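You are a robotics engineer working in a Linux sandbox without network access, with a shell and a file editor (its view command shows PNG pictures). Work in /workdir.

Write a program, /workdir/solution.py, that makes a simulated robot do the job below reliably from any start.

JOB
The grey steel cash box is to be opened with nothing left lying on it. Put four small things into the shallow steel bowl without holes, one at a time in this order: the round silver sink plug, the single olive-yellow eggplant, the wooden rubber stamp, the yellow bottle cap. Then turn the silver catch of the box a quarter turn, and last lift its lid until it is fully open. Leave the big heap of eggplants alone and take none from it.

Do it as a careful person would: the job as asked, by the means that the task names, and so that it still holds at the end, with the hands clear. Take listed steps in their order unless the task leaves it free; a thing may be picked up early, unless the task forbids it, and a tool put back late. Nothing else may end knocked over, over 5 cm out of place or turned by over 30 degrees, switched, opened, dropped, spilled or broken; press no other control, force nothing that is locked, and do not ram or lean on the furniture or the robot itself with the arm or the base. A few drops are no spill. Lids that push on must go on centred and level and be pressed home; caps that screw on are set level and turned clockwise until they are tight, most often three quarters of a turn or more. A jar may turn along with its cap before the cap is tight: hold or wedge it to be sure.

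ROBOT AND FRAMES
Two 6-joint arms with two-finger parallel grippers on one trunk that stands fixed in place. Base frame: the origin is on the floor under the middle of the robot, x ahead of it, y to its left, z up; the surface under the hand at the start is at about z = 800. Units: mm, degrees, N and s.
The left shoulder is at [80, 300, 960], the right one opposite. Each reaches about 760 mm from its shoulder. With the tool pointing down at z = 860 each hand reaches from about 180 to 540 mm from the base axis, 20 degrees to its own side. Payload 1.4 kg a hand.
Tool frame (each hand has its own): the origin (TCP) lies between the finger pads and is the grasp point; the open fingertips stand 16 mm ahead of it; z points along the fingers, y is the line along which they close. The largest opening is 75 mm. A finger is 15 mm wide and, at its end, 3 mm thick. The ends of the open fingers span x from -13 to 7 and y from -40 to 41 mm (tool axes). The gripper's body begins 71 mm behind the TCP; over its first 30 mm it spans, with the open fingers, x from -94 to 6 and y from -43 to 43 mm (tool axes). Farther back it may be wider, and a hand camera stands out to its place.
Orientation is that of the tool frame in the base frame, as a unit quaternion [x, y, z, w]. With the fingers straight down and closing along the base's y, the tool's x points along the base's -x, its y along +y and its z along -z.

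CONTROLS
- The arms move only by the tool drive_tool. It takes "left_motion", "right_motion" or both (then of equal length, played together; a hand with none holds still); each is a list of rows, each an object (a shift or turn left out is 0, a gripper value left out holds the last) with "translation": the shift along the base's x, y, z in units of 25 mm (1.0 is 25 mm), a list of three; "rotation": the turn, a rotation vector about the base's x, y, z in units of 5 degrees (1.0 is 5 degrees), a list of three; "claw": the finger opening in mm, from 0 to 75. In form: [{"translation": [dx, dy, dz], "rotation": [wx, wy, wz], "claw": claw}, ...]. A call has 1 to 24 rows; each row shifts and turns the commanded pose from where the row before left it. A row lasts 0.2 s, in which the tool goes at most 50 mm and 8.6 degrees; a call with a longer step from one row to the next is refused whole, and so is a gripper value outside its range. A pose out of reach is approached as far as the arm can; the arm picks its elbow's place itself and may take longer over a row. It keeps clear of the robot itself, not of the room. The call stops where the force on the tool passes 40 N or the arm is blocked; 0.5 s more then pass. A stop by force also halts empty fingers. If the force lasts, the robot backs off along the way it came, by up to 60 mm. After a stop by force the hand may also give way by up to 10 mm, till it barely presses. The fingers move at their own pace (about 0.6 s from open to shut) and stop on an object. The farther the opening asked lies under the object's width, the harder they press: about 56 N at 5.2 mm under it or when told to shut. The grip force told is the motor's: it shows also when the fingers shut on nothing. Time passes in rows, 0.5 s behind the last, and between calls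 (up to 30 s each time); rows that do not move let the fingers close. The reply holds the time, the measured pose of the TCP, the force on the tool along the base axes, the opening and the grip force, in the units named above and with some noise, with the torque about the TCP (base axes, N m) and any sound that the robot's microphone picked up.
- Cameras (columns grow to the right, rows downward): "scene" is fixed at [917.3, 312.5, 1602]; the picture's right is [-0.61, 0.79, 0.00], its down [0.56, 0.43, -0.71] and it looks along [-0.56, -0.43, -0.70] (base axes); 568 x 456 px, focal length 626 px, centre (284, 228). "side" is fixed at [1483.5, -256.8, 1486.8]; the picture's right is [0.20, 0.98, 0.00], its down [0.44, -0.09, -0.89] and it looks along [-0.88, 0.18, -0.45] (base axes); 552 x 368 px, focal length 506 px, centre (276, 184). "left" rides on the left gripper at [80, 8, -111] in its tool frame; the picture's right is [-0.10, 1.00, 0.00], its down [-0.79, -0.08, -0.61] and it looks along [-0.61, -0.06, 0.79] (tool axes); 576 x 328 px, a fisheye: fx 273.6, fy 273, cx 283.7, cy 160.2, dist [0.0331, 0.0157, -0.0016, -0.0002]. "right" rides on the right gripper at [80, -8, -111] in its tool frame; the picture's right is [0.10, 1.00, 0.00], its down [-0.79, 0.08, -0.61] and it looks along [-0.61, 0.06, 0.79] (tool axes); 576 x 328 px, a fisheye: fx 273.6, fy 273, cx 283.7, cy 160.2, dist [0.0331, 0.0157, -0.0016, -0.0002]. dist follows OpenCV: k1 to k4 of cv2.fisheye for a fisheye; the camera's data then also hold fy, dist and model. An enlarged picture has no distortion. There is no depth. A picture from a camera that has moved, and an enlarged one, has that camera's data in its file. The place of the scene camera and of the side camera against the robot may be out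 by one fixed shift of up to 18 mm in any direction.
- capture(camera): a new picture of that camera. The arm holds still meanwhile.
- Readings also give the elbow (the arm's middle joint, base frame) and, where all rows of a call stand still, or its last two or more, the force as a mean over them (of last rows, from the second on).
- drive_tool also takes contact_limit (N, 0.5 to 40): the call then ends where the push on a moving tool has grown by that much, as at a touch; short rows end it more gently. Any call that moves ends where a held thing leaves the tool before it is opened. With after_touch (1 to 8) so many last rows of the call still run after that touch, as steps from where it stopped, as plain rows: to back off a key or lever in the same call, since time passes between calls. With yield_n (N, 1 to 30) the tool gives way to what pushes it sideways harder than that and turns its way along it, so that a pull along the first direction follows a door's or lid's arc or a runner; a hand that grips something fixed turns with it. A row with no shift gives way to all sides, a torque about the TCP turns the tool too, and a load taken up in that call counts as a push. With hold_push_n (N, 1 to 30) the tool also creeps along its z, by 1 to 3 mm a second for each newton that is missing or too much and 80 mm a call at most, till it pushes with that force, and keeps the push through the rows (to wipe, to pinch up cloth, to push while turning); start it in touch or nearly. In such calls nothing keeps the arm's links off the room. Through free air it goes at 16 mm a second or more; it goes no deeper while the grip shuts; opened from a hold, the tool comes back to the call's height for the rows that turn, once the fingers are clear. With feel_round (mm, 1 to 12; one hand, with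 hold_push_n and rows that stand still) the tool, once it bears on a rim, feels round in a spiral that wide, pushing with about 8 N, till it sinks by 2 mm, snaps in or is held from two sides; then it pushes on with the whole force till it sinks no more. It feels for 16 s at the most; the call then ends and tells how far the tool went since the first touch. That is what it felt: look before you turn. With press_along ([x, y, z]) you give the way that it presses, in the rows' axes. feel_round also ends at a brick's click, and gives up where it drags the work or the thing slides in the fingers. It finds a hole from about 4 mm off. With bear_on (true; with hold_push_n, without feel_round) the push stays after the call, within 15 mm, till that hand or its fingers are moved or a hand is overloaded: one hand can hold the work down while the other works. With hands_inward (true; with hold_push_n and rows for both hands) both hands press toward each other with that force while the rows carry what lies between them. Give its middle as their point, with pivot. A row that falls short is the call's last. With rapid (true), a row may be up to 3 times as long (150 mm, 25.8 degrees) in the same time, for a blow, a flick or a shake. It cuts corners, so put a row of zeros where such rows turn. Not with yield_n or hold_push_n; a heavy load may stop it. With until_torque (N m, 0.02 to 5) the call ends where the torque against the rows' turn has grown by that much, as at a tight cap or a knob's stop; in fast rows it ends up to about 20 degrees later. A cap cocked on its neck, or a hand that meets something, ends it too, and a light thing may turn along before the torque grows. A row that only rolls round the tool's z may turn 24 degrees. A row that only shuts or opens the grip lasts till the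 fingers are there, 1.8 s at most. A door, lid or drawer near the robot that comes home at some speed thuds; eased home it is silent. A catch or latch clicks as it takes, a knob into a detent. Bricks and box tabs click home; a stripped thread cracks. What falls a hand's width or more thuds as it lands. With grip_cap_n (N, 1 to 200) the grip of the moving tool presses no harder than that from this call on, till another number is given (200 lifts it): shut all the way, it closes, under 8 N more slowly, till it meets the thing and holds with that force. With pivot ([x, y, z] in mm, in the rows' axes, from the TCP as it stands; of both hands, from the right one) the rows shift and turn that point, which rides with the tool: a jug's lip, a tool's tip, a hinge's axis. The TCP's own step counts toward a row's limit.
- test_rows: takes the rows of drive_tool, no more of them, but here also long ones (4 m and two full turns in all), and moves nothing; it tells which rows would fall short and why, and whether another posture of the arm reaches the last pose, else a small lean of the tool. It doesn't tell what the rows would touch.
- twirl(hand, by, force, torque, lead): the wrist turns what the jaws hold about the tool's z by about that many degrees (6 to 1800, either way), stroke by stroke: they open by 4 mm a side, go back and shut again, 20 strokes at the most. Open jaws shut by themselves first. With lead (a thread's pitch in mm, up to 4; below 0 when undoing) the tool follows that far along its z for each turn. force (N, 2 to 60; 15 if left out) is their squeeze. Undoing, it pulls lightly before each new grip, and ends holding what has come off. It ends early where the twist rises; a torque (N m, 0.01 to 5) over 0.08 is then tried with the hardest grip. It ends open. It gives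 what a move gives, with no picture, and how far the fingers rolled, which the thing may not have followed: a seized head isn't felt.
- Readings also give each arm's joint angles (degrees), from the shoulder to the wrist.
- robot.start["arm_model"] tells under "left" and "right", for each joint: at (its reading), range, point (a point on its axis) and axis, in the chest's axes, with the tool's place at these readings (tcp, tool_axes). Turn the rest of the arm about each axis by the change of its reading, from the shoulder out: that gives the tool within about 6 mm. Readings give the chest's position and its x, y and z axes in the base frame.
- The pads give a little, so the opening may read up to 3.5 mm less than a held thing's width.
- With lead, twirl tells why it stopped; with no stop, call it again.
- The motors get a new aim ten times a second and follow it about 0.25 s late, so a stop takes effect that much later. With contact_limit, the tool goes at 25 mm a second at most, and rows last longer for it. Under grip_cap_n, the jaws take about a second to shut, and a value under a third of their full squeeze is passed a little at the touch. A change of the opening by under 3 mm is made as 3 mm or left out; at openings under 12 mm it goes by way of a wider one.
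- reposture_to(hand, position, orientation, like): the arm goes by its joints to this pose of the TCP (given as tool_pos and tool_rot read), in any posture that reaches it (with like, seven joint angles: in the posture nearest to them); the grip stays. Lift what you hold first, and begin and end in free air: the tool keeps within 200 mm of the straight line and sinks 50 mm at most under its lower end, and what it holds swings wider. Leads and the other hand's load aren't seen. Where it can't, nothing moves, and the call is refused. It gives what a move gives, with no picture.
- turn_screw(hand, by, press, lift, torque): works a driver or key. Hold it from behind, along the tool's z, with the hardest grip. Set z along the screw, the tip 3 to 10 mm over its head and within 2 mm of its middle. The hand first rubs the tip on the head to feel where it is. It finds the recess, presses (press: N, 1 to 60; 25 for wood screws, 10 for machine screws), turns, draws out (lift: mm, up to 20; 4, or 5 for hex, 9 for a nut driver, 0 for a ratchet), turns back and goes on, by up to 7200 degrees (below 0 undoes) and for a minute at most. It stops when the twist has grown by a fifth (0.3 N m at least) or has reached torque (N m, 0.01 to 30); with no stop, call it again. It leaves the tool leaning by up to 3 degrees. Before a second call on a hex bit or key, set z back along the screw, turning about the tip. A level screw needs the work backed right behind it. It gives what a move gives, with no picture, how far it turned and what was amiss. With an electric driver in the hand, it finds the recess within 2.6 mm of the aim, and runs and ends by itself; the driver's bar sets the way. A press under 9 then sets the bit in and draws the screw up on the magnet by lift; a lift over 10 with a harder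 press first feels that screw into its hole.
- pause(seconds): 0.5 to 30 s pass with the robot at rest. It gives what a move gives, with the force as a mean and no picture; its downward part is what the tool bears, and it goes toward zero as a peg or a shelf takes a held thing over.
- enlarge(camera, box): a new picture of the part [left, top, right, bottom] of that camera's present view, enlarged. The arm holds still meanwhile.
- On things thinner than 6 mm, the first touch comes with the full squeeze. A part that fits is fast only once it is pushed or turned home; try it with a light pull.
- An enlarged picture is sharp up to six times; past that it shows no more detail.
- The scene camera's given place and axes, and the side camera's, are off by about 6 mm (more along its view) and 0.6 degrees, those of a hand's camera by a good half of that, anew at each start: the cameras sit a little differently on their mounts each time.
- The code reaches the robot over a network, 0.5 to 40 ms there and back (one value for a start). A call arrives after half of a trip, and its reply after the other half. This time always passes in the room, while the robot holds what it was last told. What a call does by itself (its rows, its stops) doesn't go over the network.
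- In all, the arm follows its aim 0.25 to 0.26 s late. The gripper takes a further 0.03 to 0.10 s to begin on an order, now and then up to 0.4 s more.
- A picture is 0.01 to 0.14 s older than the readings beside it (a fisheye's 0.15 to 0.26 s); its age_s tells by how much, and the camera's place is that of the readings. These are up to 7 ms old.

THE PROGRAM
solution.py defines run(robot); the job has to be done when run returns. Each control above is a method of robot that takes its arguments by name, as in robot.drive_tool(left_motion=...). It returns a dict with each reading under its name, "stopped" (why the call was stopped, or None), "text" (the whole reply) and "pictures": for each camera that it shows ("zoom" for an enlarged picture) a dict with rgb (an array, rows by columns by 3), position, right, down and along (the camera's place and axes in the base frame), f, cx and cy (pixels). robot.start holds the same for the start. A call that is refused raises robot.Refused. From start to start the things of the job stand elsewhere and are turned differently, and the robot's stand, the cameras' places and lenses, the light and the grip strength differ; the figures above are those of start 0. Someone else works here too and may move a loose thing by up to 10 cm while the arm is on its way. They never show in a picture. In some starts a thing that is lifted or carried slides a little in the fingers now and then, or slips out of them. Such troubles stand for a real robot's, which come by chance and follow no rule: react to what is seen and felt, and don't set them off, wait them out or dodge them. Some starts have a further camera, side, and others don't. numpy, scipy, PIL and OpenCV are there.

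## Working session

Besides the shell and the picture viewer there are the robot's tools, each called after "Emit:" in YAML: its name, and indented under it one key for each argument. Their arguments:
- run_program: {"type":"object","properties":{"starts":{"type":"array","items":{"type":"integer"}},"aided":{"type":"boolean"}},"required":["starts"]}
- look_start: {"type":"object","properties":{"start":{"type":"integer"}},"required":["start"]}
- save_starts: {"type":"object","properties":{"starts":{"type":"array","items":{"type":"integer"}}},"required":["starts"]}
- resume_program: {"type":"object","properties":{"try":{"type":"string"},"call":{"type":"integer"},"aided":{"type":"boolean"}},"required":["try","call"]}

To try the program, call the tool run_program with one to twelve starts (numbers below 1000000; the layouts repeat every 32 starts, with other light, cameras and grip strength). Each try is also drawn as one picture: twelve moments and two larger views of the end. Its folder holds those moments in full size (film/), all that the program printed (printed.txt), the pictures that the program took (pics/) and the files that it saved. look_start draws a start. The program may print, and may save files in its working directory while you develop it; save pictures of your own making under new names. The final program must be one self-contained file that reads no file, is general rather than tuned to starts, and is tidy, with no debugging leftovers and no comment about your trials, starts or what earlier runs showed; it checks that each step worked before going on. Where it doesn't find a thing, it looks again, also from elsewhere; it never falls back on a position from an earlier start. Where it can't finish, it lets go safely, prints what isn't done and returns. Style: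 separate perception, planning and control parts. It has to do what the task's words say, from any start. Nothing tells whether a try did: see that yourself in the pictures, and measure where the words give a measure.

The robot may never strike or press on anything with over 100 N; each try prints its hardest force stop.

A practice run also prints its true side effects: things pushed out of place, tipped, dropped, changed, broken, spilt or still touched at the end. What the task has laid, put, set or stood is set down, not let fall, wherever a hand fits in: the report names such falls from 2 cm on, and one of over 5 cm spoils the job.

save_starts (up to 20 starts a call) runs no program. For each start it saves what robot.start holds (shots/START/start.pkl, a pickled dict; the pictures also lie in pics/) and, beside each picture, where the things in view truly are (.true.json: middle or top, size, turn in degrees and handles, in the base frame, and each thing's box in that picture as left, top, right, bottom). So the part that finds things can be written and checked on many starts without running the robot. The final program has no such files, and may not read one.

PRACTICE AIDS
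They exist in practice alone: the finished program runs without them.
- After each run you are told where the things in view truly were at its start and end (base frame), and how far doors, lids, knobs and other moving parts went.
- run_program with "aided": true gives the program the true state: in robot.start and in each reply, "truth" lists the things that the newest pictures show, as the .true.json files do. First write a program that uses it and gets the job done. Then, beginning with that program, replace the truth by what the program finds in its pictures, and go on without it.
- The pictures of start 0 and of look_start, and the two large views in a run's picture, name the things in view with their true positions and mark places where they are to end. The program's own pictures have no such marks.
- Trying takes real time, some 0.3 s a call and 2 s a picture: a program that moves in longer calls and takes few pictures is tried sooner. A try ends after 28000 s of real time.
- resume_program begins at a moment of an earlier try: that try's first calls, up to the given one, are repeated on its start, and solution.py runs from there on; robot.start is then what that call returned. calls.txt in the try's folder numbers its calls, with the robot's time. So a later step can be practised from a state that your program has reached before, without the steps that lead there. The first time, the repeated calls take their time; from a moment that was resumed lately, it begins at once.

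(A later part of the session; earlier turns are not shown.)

```bash
cd /workdir && cat dev/parts/30_vision.py dev/parts/35_finding.py
```

```text
# ======================================================================================
# Perception, part 1: pictures, and fitting outlines to their edges.
# ======================================================================================

class View:
    """A picture, its camera's pose (x right, y down, z along) and a mask of what may be used."""

    def __init__(self, picture):
        self.rgb = picture["rgb"]
        self.smooth = cv2.GaussianBlur(self.rgb.astype(np.float32), (0, 0), 0.7)
        axes = np.array([picture["right"], picture["down"], picture["along"]]).T
        self.camera = pose(picture["position"], Rotation.from_matrix(axes).as_matrix())
        self.focal = np.array([picture["f"], picture.get("fy", picture["f"])])
        self.centre = np.array([picture["cx"], picture["cy"]])
        self.dist = picture.get("dist")
        self.size = np.array(self.rgb.shape[1::-1])
        self.free = np.ones(self.rgb.shape[:2], bool)
        self.white = np.percentile(self.smooth[::4, ::4], 80, axis=(0, 1))

    @property
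    def eye(self):
        return self.camera[:3, 3]

    def pixels(self, local):
        if self.dist is None:
            return self.centre + self.focal * local[..., :2] / np.maximum(local[..., 2:], 1.0)
        radius = np.linalg.norm(local[..., :2], axis=-1, keepdims=True) + 1e-9
        angle = np.arctan2(radius, local[..., 2:])
        bulge = np.polyval(np.r_[self.dist[::-1], 1], np.minimum(angle, 1.6) ** 2)
        return self.centre + self.focal * local[..., :2] / radius * angle * bulge

    def project(self, points, camera=None):
        return self.pixels(carry(inverse(self.camera if camera is None else camera), points))

    def scale(self, point):
        """Pixels for each mm at a point."""
        return self.focal[0] / np.linalg.norm(point - self.eye)

    def shows(self, pixels):
        inside = ((pixels > 3) & (pixels < self.size - 4)).all(-1)
        index = np.clip(pixels, 0, self.size - 1).astype(int)
        return inside & self.free[index[..., 1], index[..., 0]]

    def silhouette(self, parts, grow=0):
        mask = np.zeros(self.free.shape, np.uint8)
        for part in parts:
            if self.dist is not None and len(part) < 12:
                part = ((part[:, None] + part[None]) / 2).reshape(-1, 3)
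            hull = cv2.convexHull((np.clip(self.project(part), -4000, 4000) * 16).astype(np.int32))
            cv2.fillConvexPoly(mask, hull, 1, shift=4)
        if grow:
            mask = cv2.dilate(mask, cv2.getStructuringElement(cv2.MORPH_ELLIPSE, (2 * grow + 1,) * 2))
        return mask > 0

    def without(self, parts, grow=2):
        """The same view, with what these convex parts hide left out."""
        view = copy.copy(self)
        view.free = self.free & ~self.silhouette(parts, grow)
        return view

    def levelled(self, centre, half, step):
        """The view as if the camera looked straight down, `half` pixels of `step` mm round a point."""
        marks = np.arange(-half, half + 1) * step
        pixels = self.project(centre + np.dstack([*np.meshgrid(marks, -marks), np.zeros((len(marks),) * 2)]))
        x, y, height = (self.eye - centre) / step
        view = View({"rgb": sample(self.smooth, pixels), "position": self.eye, "right": (1, 0, 0),
                     "down": (0, -1, 0), "along": -UP, "f": height, "cx": half + x, "cy": half - y})
        view.free, view.white = self.shows(pixels), self.white
        return view

    def likeness(self, colour):
        """For each pixel, from 0 to 1, how well it has a colour."""
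        red, green, blue = np.moveaxis(np.log((self.smooth + 8) / (self.white + 8)), 2, 0)
        tints, (low, high) = np.dstack([red - green, green - blue, (red + green) / 2]), np.array(colour).T
        beyond = np.maximum(low - tints, tints - high).clip(0) / [0.04, 0.06, 0.12]
        return np.exp(-0.5 * (beyond ** 2).sum(2)).astype(np.float32)


def sample(image, pixels):
    """The image at an array (rows by columns by 2) of pixel positions."""
    pixels = pixels.astype(np.float32)
    return cv2.remap(image, pixels[..., 0], pixels[..., 1], cv2.INTER_LINEAR, borderMode=cv2.BORDER_REPLICATE)


@dataclass
class Outline:
    """Points on edges, with each edge's direction and the way to its brighter side (or zeros)."""
    points: np.ndarray
    along: np.ndarray
    bright: np.ndarray

    @staticmethod
    def of_lines(lines, step):
        """From lines given as (start, end, way to the brighter side)."""
        starts, ends, bright = np.array(lines, float).transpose(1, 0, 2)
        counts = np.maximum(np.round(np.linalg.norm(ends - starts, axis=1) / step), 1).astype(int)
        line = np.repeat(np.arange(len(counts)), counts)
        shares = np.concatenate([(np.arange(count) + 0.5) / count for count in counts])
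        return Outline(starts[line] + shares[:, None] * (ends - starts)[line], unit(ends - starts)[line], bright[line])

    def moved(self, frame):
        return Outline(carry(frame, self.points), self.along @ frame[:3, :3].T, self.bright @ frame[:3, :3].T)

    def seen(self, view, camera=None):
        """Pixel positions, edge normals in the picture and the sign of the step along these."""
        pixels = view.project(self.points, camera)
        along = unit(view.project(self.points + self.along, camera) - pixels)
        normals = np.stack([along[:, 1], -along[:, 0]], 1)
        signs = np.sign(((view.project(self.points + self.bright, camera) - pixels) * normals).sum(1))
        return pixels, normals, signs


def find_edges(view, pixels, normals, signs, reach):
    """The best edge within `reach` of each pixel along its normal, and a trust from 0 to 1."""
    steps = np.arange(-reach - 1, reach + 1.01, 0.5)
    lines = pixels[:, None] + steps[None, :, None] * normals[:, None]
    sideways = (normals[:, ::-1] * [-1.5, 1.5])[:, None]
    profile = sum(sample(view.smooth, lines + k * sideways) for k in (-1, 0, 1)) / 3
    change, steps = profile[:, 2:] - profile[:, :-2], steps[1:-1]
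    slope = np.where(change.mean(-1) * signs[:, None] < 0, 0, np.sqrt((change ** 2).mean(-1)))
    peaks = (slope[:, 1:-1] >= slope[:, :-2]) & (slope[:, 1:-1] > slope[:, 2:])
    merit = np.where(peaks, np.sqrt(slope[:, 1:-1]) * np.exp(-0.5 * (steps[1:-1] / reach) ** 2), 0)
    best, rows = merit.argmax(1) + 1, np.arange(len(pixels))
    before, top, after = (slope[rows, best + k] for k in (-1, 0, 1))
    vertex = 0.5 * (before - after) / np.minimum(before - 2 * top + after, -1e-6)
    offset = steps[best] + 0.5 * np.clip(vertex, -0.5, 0.5)
    return pixels + offset[:, None] * normals, np.where(merit.max(1) > 0, np.clip((top - 1) / 4, 0, 1), 0)


@dataclass
class Fit:
    """Fitted parameters, how many outline points met an edge, of how many, and what they tell."""
    values: np.ndarray
    hits: float = 0.0
    count: int = 0
    information: np.ndarray = None

    @property
    def share(self):
        return self.hits / max(self.count, 1)


def fit_outline(view, outline_from, camera_at, start, doubt, reaches=(10, 5, 3, 2), slack=0.7):
    """Fits parameters, with a prior about zero, till an outline lies on the picture's edges.

    `camera_at(values)` is the camera's pose in the outline's frame, `outline_from(eye)` the
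    outline as seen from there.
    """
    values, prior = np.array(start, float), np.linalg.inv(doubt)
    for reach in reaches:
        camera = camera_at(values)
        outline = outline_from(camera[:3, 3])
        pixels, normals, signs = outline.seen(view, camera)
        used = view.shows(pixels)
        if used.sum() < 8:
            return Fit(values)
        points, normals = outline.points[used], normals[used]
        edges, trust = find_edges(view, pixels[used], normals, signs[used], reach)

        def gaps(trial):
            return ((view.project(points, camera_at(trial)) - edges) * normals).sum(1)

        gap = gaps(values)
        slopes = np.stack([(gaps(values + step) - gap) / 0.01 for step in 0.01 * np.eye(len(values))], 1)
        for narrowing in range(1, 5):
            weight = trust / (1 + (gap / max(slack, reach / 2 / narrowing)) ** 2) ** 2
            information = slopes.T @ (slopes * weight[:, None])
            step = -np.linalg.solve(information + prior, slopes.T @ (weight * gap) + prior @ values)
            values, gap = values + step, gap + slopes @ step
    return Fit(values, (trust * np.exp(-0.5 * (gap / slack) ** 2)).sum(), len(gap), information)


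def edge_field(view, blur):
    """The direction toward the brighter side, at full length on any clear edge."""
    light = cv2.GaussianBlur(np.log(view.smooth.mean(2) + 20), (0, 0), blur)
    slope = np.dstack([cv2.Sobel(light, -1, 1, 0), cv2.Sobel(light, -1, 0, 1)]) * blur / 8
    slope = slope / (np.linalg.norm(slope, axis=2, keepdims=True) + 0.03) * view.free[..., None]
    slope[[0, -1]] = slope[:, [0, -1]] = 0
    return slope.astype(np.float32)


def edge_support(field_, pixels, normals, signs):
    """For each row of pixel positions, how well the picture's edges bear it out."""
    slope = sample(field_, pixels)
    across = (slope * normals).sum(-1)
    along = np.abs(slope[..., 0] * normals[..., 1] - slope[..., 1] * normals[..., 0])
    return np.maximum(np.where(signs == 0, np.abs(across), across * signs) - 0.7 * along, 0).sum(-1)


def best_apart(scores, places, apart, count):
    """Indices of the highest scores whose places differ by more than `apart`."""
    scores, chosen = np.array(scores, float), []
    while len(chosen) < count and np.isfinite(scores.max()):
        chosen.append(scores.argmax())
        scores[(np.abs(places - places[chosen[-1]]) <= apart).all(1)] = -np.inf
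    return chosen


def contour(parts, eye, step=4.0):
    """The outer edge of some convex parts, as seen from `eye`."""
    sight = np.vstack(parts).mean(0) - eye
    across = np.linalg.svd(sight[None])[2][1:].T

    def flat(points):
        return (points - eye) @ across * (sight @ sight) / ((points - eye) @ sight)[:, None]

    hulls = [ConvexHull(flat(part)) for part in parts]
    outline = Outline.of_lines([(part[a], part[b], np.zeros(3)) for part, hull in zip(parts, hulls)
                                for a, b in hull.simplices], step)
    outer = np.min([(flat(outline.points) @ hull.equations[:, :2].T + hull.equations[:, 2]).max(1)
                    for hull in hulls], 0) > -0.2
    return Outline(outline.points[outer], outline.along[outer], outline.bright[outer])


def finger_outline():
    lines = []
    for side in (-1, 1):
        mirror = np.array([1, side, 1])
        for a, b, bright in (((7, 40.6, 12), (7, 44.3, -9), (0, 1, 0)), ((7, 46.5, -16), (7, 58.1, -44), (0, 1, 0)),
                             ((-16, 38.4, 7.8), (-39.3, 38.4, -28.1), (0, -1, 0))):
            lines.append((a * mirror, b * mirror, bright * mirror))
        lines += [((7, 38.5, 14.7) * mirror, (7, 39.1, 14.7) * mirror, UP)] * 3
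    return Outline.of_lines(lines, 4)


def box_outline(eye, step=6.0):
    """The edges of the shut box that show from `eye`, in the box's frame."""
    corners = np.array([(1, -1, 0), (1, 1, 0), (-1, 1, 0), (-1, -1, 0)]) * np.r_[BOX_HALF, 0]
    top, front, lines = BOX_HEIGHT * UP, BOX_HALF[0], []
    outward = [heading(90 * side) for side in range(4)]
    facing = [unit(eye - (corners[i] + corners[(i + 1) % 4] + top) / 2) @ outward[i] for i in range(4)]
    for i in range(4):
        a, b = corners[i], corners[(i + 1) % 4]
        pieces = [(a, b)] if i else [(a, (front, -TAB_HALF - 2, 0)), ((front, TAB_HALF + 2, 0), b)]
        if not 0 < facing[i] < 0.1:
            lines += [(p + top, q + top, -np.sign(facing[i]) * outward[i]) for p, q in pieces]
        if facing[i] > 0:
            lines.append((a, b, -UP))
        if (facing[i] > 0) != (facing[i - 1] > 0):
            lines.append((a, a + top, outward[i - 1] if facing[i] > 0 else outward[i]))
    tab = [(front, -TAB_HALF, 0), (TAB_END, -TAB_HALF, 0), (TAB_END, TAB_HALF, 0), (front, TAB_HALF, 0)] + top
    lines += [(a, b, np.zeros(3)) for a, b in zip(tab, tab[1:])]
    return Outline.of_lines(lines, step)


def nudged(frame, values):
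    """A pose shifted by the first three values and turned about itself by the last three."""
    return pose(frame[:3, 3] + values[:3], turn(values[3:]) @ frame[:3, :3])


def find_mount(view, given):
    """The hand camera's pose in the tool frame, from the wide open fingers in its picture."""
    outline, doubt = finger_outline(), np.diag(np.array([3, 3, 3, 0.3, 0.3, 0.3]) ** 2)
    fits = [fit_outline(view, lambda eye: outline, lambda values: nudged(given, values),
                        np.r_[given[:3, :3] @ [x, y, 0], 0, 0, 0], doubt)
            for x in (0, -5, 5) for y in (0, -5, 5)]
    best = max(fits, key=lambda fit: fit.hits)
    return nudged(given, best.values), best.share


def likely_hands(view, hand, mount, box, span, count):
    """Nudges of the hand that swing its camera, by up to `span` degrees, till the box's outline meets edges."""
    camera = hand @ mount
    outline = box_outline(carry(inverse(box), camera[:3, 3])).moved(box)
    _, normals, signs = outline.seen(view, camera)
    pans = np.arange(-span, span + 0.1, 0.7)
    swings = np.array(list(itertools.product(pans, pans, np.linspace(-0.6, 0.6, 7) * span)))
    pixels = view.pixels(carry(inverse(camera), outline.points) @ turn(swings))
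    support = edge_support(edge_field(view, 2.0), pixels, normals, signs)
    return [np.r_[turned_about(hand, camera[:3, 3], rotvec)[:3, 3] - hand[:3, 3], rotvec]
            for rotvec in swings[best_apart(support, swings, 2.4, count)] @ camera[:3, :3].T]


def sight_box(view, hand, mount, box, doubt):
    """Fits the true pose of the hand to its camera's picture of the shut box."""
    def fit_from(start):
        return fit_outline(view, box_outline, lambda values: inverse(box) @ nudged(hand, values) @ mount,
                           start, 4 * doubt)

    def merit(fit):
        return fit.hits - 0.3 * fit.values @ np.linalg.solve(doubt, fit.values)

    shift, swing = np.sqrt(np.diag(doubt)).reshape(2, 3).max(1)
    span, starts = np.clip(2.5 * swing + 0.6 * shift, 2, 14), [np.zeros(6)]
    back = np.r_[unit((hand @ mount)[:3, 3] - carry(box, BOX_HEIGHT * UP)), 0, 0, 0]
    for step in (0, -16, 16, -32, 32) if shift > 8 else (0,):
        starts += [step * back + nudge for nudge in likely_hands(view, nudged(hand, step * back), mount, box, span, 4)]
    best = max(map(fit_from, starts), key=merit)
    return max([best] + [fit_from(best.values + step * back) for step in (-10, 10)], key=merit)


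# ======================================================================================
# Perception, part 2: finding the box, the bowl and the small things in a picture.
# ======================================================================================

@dataclass
class Finding:
    """A pose, and from 0 to 1 how well the picture bears it out."""
    frame: np.ndarray = None
    score: float = 0.0


def best_of(findings):
    return max(findings, key=lambda finding: finding.score, default=Finding())


def edge_tensor(image, faint):
    """For each pixel (cos 2a, sin 2a) of its edge's normal, at full length on a clear edge."""
    across, down = (np.atleast_3d(cv2.Sobel(image, -1, *order)) / 8 for order in ((1, 0), (0, 1)))
    tensor = np.dstack([(across ** 2 - down ** 2).mean(2), 2 * (across * down).mean(2)])
    return tensor / (cv2.dilate(np.linalg.norm(tensor, axis=2), np.ones((3, 3)))[..., None] + faint ** 2)


def sweep(view, parts, poses, colour, centre, reach, step, count):
    """Slides a shape's silhouette, in each of some poses, over the level round `centre`.

    Gives the poses, at places apart, where the picture best shows its edges and its colour.
    """
    shapes = [placed(shifted(frame, centre), parts) for frame in poses]
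    points = np.vstack([np.vstack(shape) for shape in shapes])
    shadow = view.eye + (points - view.eye) * (centre[2] - view.eye[2]) / np.minimum(points[:, 2:] - view.eye[2], -20)
    rim, inner = int(min(np.abs(shadow - centre).max(), 250) / step) + 4, int(reach / step)
    level = view.levelled(centre, inner + rim, step)
    edges = edge_tensor(np.log(level.smooth + 20), 0.014) * level.free[..., None]
    likeness = np.where(level.free, level.likeness(colour), 0.3).astype(np.float32)
    scores, window = [], np.s_[inner:inner + 2 * rim + 1]
    for shape in shapes:
        mask = level.silhouette(shape)[window, window].astype(np.float32)
        kernel = edge_tensor(cv2.GaussianBlur(mask, (0, 0), 0.8), 0.1)
        scores.append(cv2.matchTemplate(edges, kernel, cv2.TM_CCORR) * cv2.matchTemplate(likeness, mask, cv2.TM_CCORR)
                      / max(np.linalg.norm(kernel, axis=2).sum() * mask.sum(), 1))
    scores, marks = np.reshape(scores, (len(poses), -1)), np.arange(-inner, inner + 1) * step
    shifts = np.stack(np.meshgrid(marks, -marks, 0), -1).reshape(-1, 3)
    return [shifted(poses[scores[:, i].argmax()], centre + shifts[i])
            for i in best_apart(scores.max(0), shifts, 5 * step, count)]


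def fit_pose(view, outline_from, frame, doubt, first):
    """Fits a pose to edges at most `first` mm away; `doubt` is in mm for its shift, degrees for its turn."""
    scale = view.scale(frame[:3, 3])
    fit = fit_outline(view, outline_from, lambda values: inverse(nudged(frame, values)) @ view.camera,
                      np.zeros(6), np.diag(np.square(doubt) + 1e-6),
                      np.round(np.geomspace(max(first * scale, 2.5), 2, 4)), np.clip(0.55 * scale, 0.9, 1.6))
    frame = nudged(frame, fit.values)
    whole = len(outline_from(carry(inverse(frame), view.eye)).points)
    return Finding(frame, fit.hits / max(fit.count, 0.6 * whole))


def fit_near(view, outline_from, frame, doubt, first):
    """The best fit from starting places all over the doubt."""
    marks = [(0, -1.2 * spread, 1.2 * spread) if spread > first / 2 else (0,) for spread in doubt[:3]]
    return best_of(fit_pose(view, outline_from, shifted(frame, shift), doubt, first)
                   for shift in itertools.product(*marks))


def fit_box(view, frame, doubt=(8, 8, 0, 0, 0, 4)):
    return best_of(fit_pose(view, box_outline, frame, doubt, first) for first in (9, 2))


def find_box(view, centre, reach):
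    """The shut box as the camera has it, which may be a little off the table and off level."""
    lid, poses = cuboid(np.r_[-BOX_HALF, 0], np.r_[BOX_HALF, 0]), [standing((0, 0, 0), yaw) for yaw in range(0, 180, 3)]
    frames = sweep(view, [lid], poses, BOX_COLOUR, np.r_[centre[:2], TABLE_Z + BOX_HEIGHT], reach, 3.0, 8)
    return best_of(fit_box(view, frame @ standing(-BOX_HEIGHT * UP, back), (10, 10, 10, 0.6, 0.6, 5))
                   for frame in frames for back in (0, 180))


def face_box(view, frame, catch_angle):
    """The box fitted closely, and turned the way round in which its tab and its catch are seen."""
    front = [LID_PARTS[1], *placed(standing(CATCH_PIVOT, catch_angle), CATCH_PARTS)]

    def front_shown(way):
        return fit_pose(view, lambda eye: contour(front, eye, 2.0), way.frame, (0.7, 0.7, 0.7, 0, 0, 0), 2).score

    ways = [fit_box(view, frame @ standing((0, 0, 0), back), (3, 3, 3, 0.3, 0.3, 1)) for back in (0, 180)]
    return max(ways, key=lambda way: way.score + front_shown(way))


def fit_open_box(view, scene):
    """The box by its body alone."""
    view = view.without(placed(scene.lid(), LID_PARTS), 4)
    return fit_near(view, lambda eye: contour(BOX_PARTS, eye), scene.box, (6, 6, 0, 0, 0, 3), 6)


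def fit_bowl(view, place, doubt=(5, 5, 1, 0, 0, 0)):
    rim = ring(BOWL_RADIUS, BOWL_HEIGHT, 120)
    outline = Outline(rim, np.cross(UP, unit(rim * [1, 1, 0])), np.zeros_like(rim))
    return fit_near(view, lambda eye: outline, pose(place), doubt, 6)


def find_bowl(view, centre, reach):
    frames = sweep(view, [ring(BOWL_RADIUS, 0, 60)], [np.eye(4)], ANY_COLOUR,
                   np.r_[centre[:2], TABLE_Z + BOWL_HEIGHT], reach, 3.0, 6)
    return best_of(fit_bowl(view, frame[:3, 3] - BOWL_HEIGHT * UP) for frame in frames)


def fit_thing(view, shape, frame, doubt=(4, 4, 0)):
    """Fits a small thing near a pose to the picture's edges; the score also counts its colour."""
    tilt = 0 if upright(frame) else 4
    found = fit_near(view, lambda eye: contour(shape.parts, eye), frame, (*doubt, tilt, tilt, 8), 3.5)
    inside = view.silhouette(placed(found.frame, shape.parts)) & view.free
    return Finding(found.frame, found.score * view.likeness(shape.colour)[inside].sum() / max(inside.sum(), 1))


def unhidden(view, scene, frame):
    """The view without the box and the bowl, where these stand between the camera and a thing on the table."""
    foot = frame[:3, 3]
    if scene.floor(foot) > TABLE_Z:
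        return view
    return view.without([part for part in (*placed(scene.box, BOX_PARTS + LID_PARTS), BOWL_PART + scene.bowl)
                         if (part.mean(0) - foot)[:2] @ (view.eye - foot)[:2] > 0])


def find_thing(view, shape, scene, centre, reach, possible):
    """A small thing on the box, in the bowl or on the table, in a pose that is `possible`; in doubt, upright."""
    def findings(rests, part, z):
        for rough in sweep(part, shape.parts, rests, shape.colour, np.r_[centre[:2], z], reach, 2.5, 6):
            spot = carry(rough, shape.points.mean(0))
            spot[2] = scene.floor(spot)
            if abs(spot[2] - z) < 25 and possible(rough):
                for frame in filter(possible, sweep(part, shape.parts, rests, shape.colour, spot, 18, 1.5, 2)):
                    found = fit_thing(unhidden(part, scene, frame), shape, frame)
                    yield Finding(found.frame, found.score * (1 if upright(frame) else 0.9))

    beside_box, best = view.without(placed(scene.box, BOX_PARTS + LID_PARTS)), Finding()
    for rests in shape.rests():
        if best.score < shape.clear:
            best = best_of([best, *findings(rests, view, TABLE_Z + BOX_HEIGHT), *findings(rests, beside_box, TABLE_Z)])
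    return best


def least_shift(point, eye, seen):
    """The shift, level rather than up or down, that brings a point onto the line of sight to where it is seen."""
    sight, shift = unit(seen - eye), seen - point
    weighted = sight * [1, 1, 2.5]
    return shift - sight * (shift @ weighted) / (sight @ weighted)


def find_angle(view, box, parts, pivot, axis, angles):
    """The angle of some parts, given about their pivot, that turn about an axis of the box; and its score."""
    view = copy.copy(view)
    view.camera = inverse(box) @ view.camera
    size = np.abs(np.vstack(parts)).max()
    found = best_of(fit_pose(view, lambda eye: contour(parts, eye, size / 25), pose(pivot, turn(angle * axis)),
                             np.r_[0.7, 0.7, 0.7, 5 * np.abs(axis)], size / 20) for angle in angles)
    return turn_between(np.eye(4), found.frame) @ axis, found.score


def find_catch_angle(view, box):
    return find_angle(view, box, CATCH_PARTS, CATCH_PIVOT, UP, range(0, 91, 6))


def find_lid_angle(view, box):
    return find_angle(view, box, [part - HINGE for part in LID_PARTS], HINGE, np.array([0, -1.0, 0]), range(0, 101, 4))


class Cameras:
    """Takes pictures: with a fixed camera, placed by the box that it sees, or with a hand's."""

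    def __init__(self, robot):
        self.robot = robot
        self.fixed = [name for name in ("scene", "side") if name in robot.start["pictures"]]
        self.name, self.correction, self.first = None, np.eye(4), {}
        self.mounts = {side: self.mount(side) for side in ("left", "right")}

    def mount(self, side):
        view = View(self.robot.start["pictures"][side])
        given = inverse(read_tool(self.robot.start, side)) @ view.camera
        found, share = find_mount(view, given)
        return found if share > 0.5 else given

    def choose(self, name):
        self.name, self.correction = name, np.eye(4)

    def level_by(self, box):
        """Corrects the fixed camera so that the box stands level on the table; gives its pose then."""
        level = standing(np.r_[box[:2, 3], TABLE_Z], bearing(box[:3, 0]))
        self.correction = level @ inverse(box) @ self.correction
        return level

    def corrected(self, picture):
        view = View(picture)
        view.camera = self.correction @ view.camera
        return view

    def whole(self):
        view = self.corrected(self.robot.capture(camera=self.name)["pictures"][self.name])
        self.first.setdefault(self.name, view.smooth)
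        return view

    def changes(self):
        """The whole picture, masked to what has changed since the first one."""
        view = self.whole()
        view.free = cv2.GaussianBlur(np.abs(view.smooth - self.first[self.name]).max(2), (0, 0), 1.5) > 14
        return view

    def zoom(self, point, radius):
        whole = self.corrected(self.robot.start["pictures"][self.name])
        middle, half = np.clip(whole.project(point), 0, whole.size), radius * whole.scale(point)
        box = np.r_[np.maximum(middle - half, 0), np.minimum(middle + half, whole.size)]
        return self.corrected(self.robot.enlarge(camera=self.name, box=box.astype(int).tolist())["pictures"]["zoom"])

    def from_hand(self, side, hand, opening):
        view = View(self.robot.capture(camera=side)["pictures"][side])
        view.camera = hand @ self.mounts[side]
        return view.without(placed(hand, [*finger_parts(opening), KNUCKLES]), 4)
```

```bash
cd /workdir && cat dev/parts/40_planning.py; diff dev/parts_v2a/50_control.py dev/parts/50_control.py; pgrep -af python; cat /tmp/tsb.py
```

```text
# ======================================================================================
# Planning: poses and ways that the arm reaches with room to spare.
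# ======================================================================================

def cuboid_distance(points, low, high):
    beyond = np.maximum(low - points, points - high)
    return np.linalg.norm(np.maximum(beyond, 0), axis=1) + np.minimum(beyond.max(1), 0)


def bowl_distance(scene, points):
    section = np.stack([scene.from_bowl(points), points[:, 2] - TABLE_Z], 1)
    starts, runs = BOWL_PROFILE[:-1], np.diff(BOWL_PROFILE, axis=0)
    offsets = section[:, None] - starts
    shares = np.clip((offsets * runs).sum(-1) / (runs ** 2).sum(-1), 0, 1)
    distance = np.linalg.norm(offsets - shares[..., None] * runs, axis=-1).min(1)
    under = (section[:, 0] < BOWL_RADIUS) & (section[:, 1] < np.interp(section[:, 0], *BOWL_PROFILE.T))
    return np.where(under, -distance, distance)


def distances(scene, points, skip=()):
    """How far each point is from everything in the scene but the parts named in `skip`."""
    found = [np.full(len(points), 1000.0)]
    if "table" not in skip:
        found.append(points[:, 2] - TABLE_Z)
    if "box" not in skip:
        found.append(cuboid_distance(carry(inverse(scene.box), points), np.r_[-BOX_HALF, 0], np.r_[BOX_HALF, HINGE[2]]))
    if "lid" not in skip:
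        local = carry(inverse(scene.lid()), points)
        found.append(cuboid_distance(local, np.r_[-BOX_HALF, HINGE[2]], np.r_[BOX_HALF, BOX_HEIGHT]))
        found.append(cuboid_distance(local, np.r_[0, -TAB_HALF, HINGE[2]], np.r_[TAB_END, TAB_HALF, BOX_HEIGHT]))
    if "catch" not in skip:
        local = carry(inverse(scene.catch()), points)
        found.append(cuboid_distance(local, WING_LOW - 18 * UP, WING_HIGH))
        found.append(cuboid_distance(local, TONGUE_LOW, TONGUE_HIGH))
    if "bowl" not in skip:
        found.append(bowl_distance(scene, points))
    found = np.min(found, 0)
    for name, frame in scene.things.items():
        near = np.linalg.norm(points - frame[:3, 3], axis=1) < 120
        if name not in skip and near.any():
            found[near] = np.minimum(found[near], SHAPES[name].distance(carry(inverse(frame), points[near])))
    return found


SUPPORTS = ("table", "box", "lid", "bowl")


@dataclass
class Load:
    """A thing in the hand: its pose in the tool frame, the fingers' opening on it, the hand's pose as it took it."""
    name: str
    frame: np.ndarray
    width: float
    origin: np.ndarray

    @property
    def points(self):
        return carry(self.frame, SHAPES[self.name].points)


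@dataclass
class Grasp:
    hand: np.ndarray
    hover: np.ndarray
    opening: float
    cost: float


class Planner:
    LEANS = np.arange(10, 66, 5)
    WRIST_RADIUS = 45.0
    RELEASE = 16.0      # How far the fingers open to let go.
    # Where each thing is wished in the bowl: outward from the shoulder, and to the left.
    SPOTS = {"plug": (-8, 28), "eggplant": (42, 8), "stamp": (12, -32), "cap": (-38, -18)}

    def __init__(self, calibration, scene):
        self.chain, self.calibration, self.scene = calibration.chain, calibration, scene
        self.hands = {}

    def azimuth(self, point):
        return bearing(point - self.chain.points[0])

    def joints(self, hand, margin=4.0, seed=None):
        """Joint angles for a pose of the hand, none nearer to its end than `margin`; else None."""
        if seed is None:
            seed = self.chain.home + [self.azimuth(hand[:3, 3]) * self.chain.axes[0, 2], 10, -15, -10, 0, 0]
            roll = turn_between(self.chain.forward(seed), hand) @ hand[:3, 2]
            seed[5] += roll * np.sign(self.chain.axes[5] @ self.chain.tool[:3, 2])
        q = self.calibration.solve(hand, seed)
        if q is None:
            return None
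        q[5] = wrap(q[5])
        return q if self.chain.margin(q) >= margin else None

    def hand_points(self, opening):
        opening = round(opening / 2) * 2
        if opening not in self.hands:
            self.hands[opening] = hand_points(opening)
        return self.hands[opening]

    def room(self, hand, opening, skip=()):
        return distances(self.scene, carry(hand, self.hand_points(opening)), skip).min()

    def arm_room(self, q, opening, load=None, skip=()):
        """The least distance of the hand, its load, the wrist and the forearm from the scene."""
        hand, joints = self.calibration.hand(q), self.chain.links(q)[1]
        points = carry(hand, self.hand_points(opening))
        if load:
            points = np.vstack([points, carry(hand, load.points[::3])])
        links = np.vstack([joints[3:5], spaced(joints[2], joints[3], 50)])
        return min(distances(self.scene, points, skip).min(), distances(self.scene, links).min() - self.WRIST_RADIUS)

    def raised(self, q, height):
        """Joint angles with the hand that much higher, leaned outward as far as that needs."""
        hand = shifted(self.calibration.hand(q), height * UP)
        outward = np.cross(heading(self.azimuth(hand[:3, 3])), UP)
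        for lean in range(0, 41, 5):
            higher = self.joints(turned_about(hand, hand[:3, 3], lean * outward), seed=q)
            if higher is not None:
                return higher
        return None

    def route(self, start, goal, opening, load=None):
        """The lowest way between two postures that keeps clear; it rises at either end if need be.

        A load is brought down as early as there is room for that.
        """
        def room(path):
            steps = [q for a, b in zip(path, path[1:]) for q in np.linspace(a, b, int(np.abs(b - a).max() / 2.5) + 2)]
            rooms = np.array([self.arm_room(q, opening, load) for q in steps])
            places = np.array([self.chain.forward(q)[:3, 3] for q in steps])
            wanted = np.minimum(rooms[0] - 3 + 0.3 * np.linalg.norm(places - places[0], axis=1),
                                rooms[-1] - 3 + 0.3 * np.linalg.norm(places - places[-1], axis=1))
            return (rooms - np.minimum(wanted, 16)).min()

        heights = [self.calibration.hand(q)[2, 3] for q in (start, goal)]
        best = (-np.inf, None)
        for level in [min(heights)] + list(max(heights) + np.array([0, 20, 45, 80, 130, 200])):
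            vias = [self.raised(q, level - z) for q, z in zip((start, goal), heights) if level > z + 3]
            if all(via is not None for via in vias):
                sloping = [[start, vias[0], goal]] if load and len(vias) == 2 else []
                for path in sloping + [[start, *vias, goal]]:
                    best = max(best, (room(path), path), key=lambda entry: entry[0])
                    if best[0] >= 0:
                        return path[1:]
        if best[0] < -10:
            raise Trouble("there is no clear way for the arm")
        return best[1][1:]

    def lookouts(self, point, off_axis, distance):
        """Poses, on one side after the other, from which the camera sees a point that far off the fingers' axis."""
        seen = CAMERA_PLACE + distance * turn([0, -off_axis, 0]) @ UP
        for swerve in (0, 20, -20, 40, -40):
            for lean in self.LEANS[1:]:
                axes = tool_axes(self.azimuth(point) + swerve, lean)
                hand = pose(point - axes @ seen, axes)
                q = self.joints(hand)
                if q is not None and self.arm_room(q, WIDEST) > 25:
                    yield hand
                    break

    def grasp(self, name, target):
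        """The best way to take a thing where it is that also lets it be set down round `target`; or None."""
        frame, azimuth = self.scene.things[name], self.azimuth(target)
        hold = SHAPES[name].hold_for(frame)
        spot, opening, found = carry(frame, hold.height * UP), min(hold.width + 26, WIDEST), []
        near_side = target - 35 * heading(azimuth) + (hold.height + 55) * UP
        leans = [lean for lean in self.LEANS if self.joints(pose(near_side, tool_axes(azimuth, lean))) is not None]
        for swerve, lean in itertools.product((0, -15, 15, -30, 30, -50, 50, -75, 75), leans):
            for axes in self.closings(tool_axes(self.azimuth(spot) + swerve, lean), frame):
                hand = pose(spot - axes @ [-1.5, 0, hold.depth], axes)
                lift = max(0, 2.0 - self.room(hand, opening, skip=(*self.scene.things, "catch")))
                hand = shifted(hand, lift * UP)
                hover = shifted(hand, 48 * unit(UP * 0.7 - axes[:, 2]))
                q, above = self.joints(hand, 6), (hover, shifted(hand, 28 * UP))
                if q is None or lift > 9 or any(self.joints(near, 2, q) is None for near in above):
                    continue
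                ways = [blend(hand, hover, share) for share in (0, 0.5, 1)]
                room = min(self.room(way, opening, skip=(name, *SUPPORTS)) for way in ways)
                if room > 1 and min(self.room(way, opening, skip=(name,)) for way in ways) > 0:
                    cost = lean + 0.3 * abs(swerve) + 4 * max(0, 12 - room) + 1.2 * max(0, 16 - self.chain.margin(q))
                    found.append(Grasp(hand, hover, opening, cost + 2 * max(0, lift - 4)))
        for grasp in sorted(found, key=lambda grasp: grasp.cost)[:15]:
            if self.placing(Load(name, inverse(grasp.hand) @ frame, hold.width, grasp.hand), target) is not None:
                return grasp
        return None

    @staticmethod
    def closings(axes, frame):
        """The tool's axes as they are for an upright thing, else rolled to close across the thing."""
        if upright(frame):
            return [axes]
        across = unit(np.cross(axes[:, 2], frame[:3, 2]))
        return [np.stack([np.cross(y, axes[:, 2]), y, axes[:, 2]], 1) for y in (across, -across)]

    def lift(self, hand, load):
        """The pose a little above, and a little to a side if the load has more room to rise there."""
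        points = np.vstack([self.hand_points(load.width), load.points])

        def room(goal):
            rising = np.vstack([carry(shifted(goal, height * UP), points) for height in (-8, 8, 24)])
            return min(distances(self.scene, rising).min(), 6) if self.joints(goal, 2) is not None else -np.inf

        return max((shifted(hand, shift) for shift in (28 * UP, *ring(14, 28, 8))), key=room)

    def placing(self, load, target):
        """The pose of the hand that sets its load down round `target`, as upright as it was taken; or None."""
        scene, azimuth, opening, options = self.scene, self.azimuth(target), min(load.width + self.RELEASE, WIDEST), []
        wish = target + scene.in_bowl(target) * turn(azimuth * UP) @ np.r_[self.SPOTS[load.name], 0]
        steps = np.arange(-54, 55, 6)
        spots = target + np.array([(x, y, 0) for x in steps for y in steps if np.hypot(x, y) < 56])
        others = (load.name, *SUPPORTS)
        for swerve in (0, -20, 20, -40, 40, -65, 65):
            axes = turn((azimuth + swerve - bearing(load.origin[:3, 2])) * UP) @ load.origin[:3, :3]
            hanging = load.points @ axes.T
            for spot in spots:
                place = spot - hanging.mean(0)
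                place[2] += (scene.floor(hanging + place) - (hanging + place)[:, 2]).max()
                crowding = max(0, 9 - distances(scene, (hanging + place)[::2], skip=others).min())
                perched = (hanging + place)[:, 2].min() - scene.floor(target)
                cost = 0.3 * np.linalg.norm(spot - wish) + 0.1 * abs(swerve) + 3 * crowding + 2.5 * perched
                options.append((cost, pose(place, axes)))
        best = (np.inf, None)
        for cost, lowest in sorted(options, key=lambda option: option[0])[:400]:
            if cost >= best[0]:
                break
            for lift in range(0, 17, 2):
                goal = shifted(lowest, lift * UP)
                if (distances(scene, carry(goal, load.points), skip=others).min() > -1
                        and self.room(goal, opening, skip=(load.name,)) > 0):
                    q = self.joints(goal, 5)
                    if q is not None and self.joints(shifted(goal, 45 * UP), 2, q) is not None:
                        cost += 2 * lift + 3 * max(0, 10 - self.room(goal, opening, skip=others))
                        best = min(best, (cost, goal), key=lambda option: option[0])
                    break
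        return best[1]

    def press(self):
        """The pose in which the fingertips bear on the lid, in the corner farthest from the catch."""
        spot = carry(self.scene.box, [-48, -66, BOX_HEIGHT])
        for lean in self.LEANS[2:]:
            axes = tool_axes(self.azimuth(spot), lean)
            hand = pose(spot - FINGERTIP * axes[:, 2], axes)
            if all(self.joints(shifted(hand, height * UP)) is not None for height in (0, 50)):
                return hand
        raise Trouble("the second hand does not reach the box")

    def on_wing(self, angle, flip, lean, lift=0.0):
        """The hand with its fingertips on the two faces of the catch's wing."""
        catch = self.scene.catch(angle)
        z = tool_axes(self.azimuth(catch[:3, 3]), lean)[:, 2]
        x = flip * unit(np.cross(catch[:3, 1], z))
        axes = np.stack([x, np.cross(z, x), z], 1)
        hand = pose(carry(catch, (WING_LOW + WING_HIGH) / 2) - axes @ [-3, 0, 10], axes)
        lowest = carry(hand, self.hand_points(6))[:, 2].min()
        return shifted(hand, (catch[2, 3] + WING_LOW[2] + 3.0 - lowest + lift) * UP)

    def catch_stroke(self, first):
        """The angles through which one grip turns the catch, at most a little past its stop; and the hand's poses."""
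        wanted, options = np.linspace(first, CATCH_OPEN + 6, int((CATCH_OPEN - first) / 5) + 2), []
        for flip, lean in itertools.product((1, -1), (0, 4, 8, 12, 16, 20, 25, 30)):
            def reached(angle):
                return all(self.joints(self.on_wing(angle, flip, lean, lift), margin) is not None
                           for lift, margin in ((0, 5), (25, 2)))

            angles = list(itertools.takewhile(reached, wanted))
            if len(angles) > 1:
                bend = self.joints(self.on_wing(first, flip, lean, 25), 2)[Chain.ELBOW]
                options.append((angles[-1] - 0.4 * lean - 0.8 * max(0, 44 - bend), angles, flip, lean))
        if not options:
            raise Trouble("the hand does not reach the catch")
        _, angles, flip, lean = max(options, key=lambda option: option[0])
        return angles, [self.on_wing(angle, flip, lean) for angle in angles]

    def under_tab(self, angle, radius, gap, dip, side):
        """The open hand on edge, its lower fingertip `gap` under the lid at `radius` from the hinge."""
        axes = tool_axes(bearing(-self.scene.box[:3, 0]), 90 - dip, 90 * side)
        tip = carry(self.scene.lid(angle), HINGE + [radius, 0, -gap])
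        return pose(tip - axes @ [-3, -np.sign(axes[2, 1]) * WIDEST / 2, FINGERTIP], axes)

    def lid_stroke(self):
        """Poses that bring a finger before the tab and under it, and those that then swing the lid open."""
        first, best = self.scene.lid_angle, (0.0, None)
        angles = np.linspace(first, LID_OPEN + 1, int((LID_OPEN - first) / 10) + 2)
        for side, dip in itertools.product((1, -1), (20, 28)):
            def hand(angle, radius, gap):
                return self.under_tab(angle, radius, gap, np.interp(angle, (60, 100), (dip, dip - 5)), side)

            radii = np.interp(angles, (35, 80), (158, 146))
            approach = [hand(first, radius, 12) for radius in (205, 185, radii[0])]
            swing = [hand(angle, radius, 0) for angle, radius in zip(angles, radii)]
            postures = [self.joints(way, 0) for way in approach + swing]
            if all(q is not None for q in postures):
                room = min(min(self.chain.margin(q), self.arm_room(q, WIDEST, skip=("lid", "box", "catch")), 15)
                           for q in postures)
                best = max(best, (room - 0.1 * (dip - 20), (approach, swing)), key=lambda option: option[0])
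        if best[1] is None:
            raise Trouble("the hand has no way to the lid's tab")
        return best[1]
12a13
>     MOST_SAG = 3.0
78c79,85
<             self.sag = np.clip(self.aim - self.q - self.FRICTION * drag, -3, 3)
---
>             self.learn_sag()
> 
>     def learn_sag(self):
>         """What stays far off through two moves is no sag: there the robot has cut the command short."""
>         sag = self.aim - self.q - self.FRICTION * self.drag
>         cut = (np.abs(sag) > self.MOST_SAG) & (np.abs(self.sag) >= self.MOST_SAG)
>         self.aim, self.sag = self.aim - cut * sag, ~cut * np.clip(sag, -self.MOST_SAG, self.MOST_SAG)
97c104
<         for _ in range(3):
---
>         for tolerance in (1.5, 1.5, 1.5, 4.0, 4.0):
99c106
<             if np.linalg.norm(error[:3]) < 1.5:
---
>             if np.linalg.norm(error[:3]) < tolerance:
112c119,120
<             if np.linalg.norm(goal[:3, 3] - self.hand[:3, 3]) > max(5, 0.7 * np.linalg.norm(error[:3])):
---
>             left = goal[:3, 3] - self.hand[:3, 3]
>             if left @ error[:3] > 0 and np.linalg.norm(left) > max(5, 0.7 * np.linalg.norm(error[:3])):
exec(open('/workdir/dev/ts.py').read())
new=sight_box
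src=open('/tmp/vision_old.py').read();exec(src[src.index('def sight_box'):]);old=sight_box
part=int(sys.argv[1]);rng=np.random.default_rng(part);res=[]
first=[o for o in S if o['n']<2 and o['box'] is not None]
for o in first[part::2]:
    v,mount=case(o);box,doubt=o['box'],o['doubt']
    t=time.process_time();f=new(v,o['read'],mount,box,doubt);t=time.process_time()-t
    true=nudged(o['read'],f.values)
    off=rng.multivariate_normal(np.zeros(6),doubt*0.8);hand=nudged(true,off)
    a,b=old(v,hand,mount,box,doubt),new(v,hand,mount,box,doubt)
    e=[np.linalg.norm(nudged(hand,x.values)[:3,3]-true[:3,3]) for x in (a,b)]
    res.append((t,*e,f.hits-o['hits']))
    if e[1]>5 or abs(f.hits-o['hits'])>8 or f.share<0.6: print(o['run'],o['v'],o['side'],'logged',o['hits'],o['count'],'new',round(f.hits),f.values,'| off',off,'err',np.array(e),'share',round(a.share,2),round(b.share,2),flush=True)
res=np.array(res);print(len(res),'cpu',res[:,0].mean(),'old wrong',(res[:,1]>5).sum(),'new wrong',(res[:,2]>5).sum())
```

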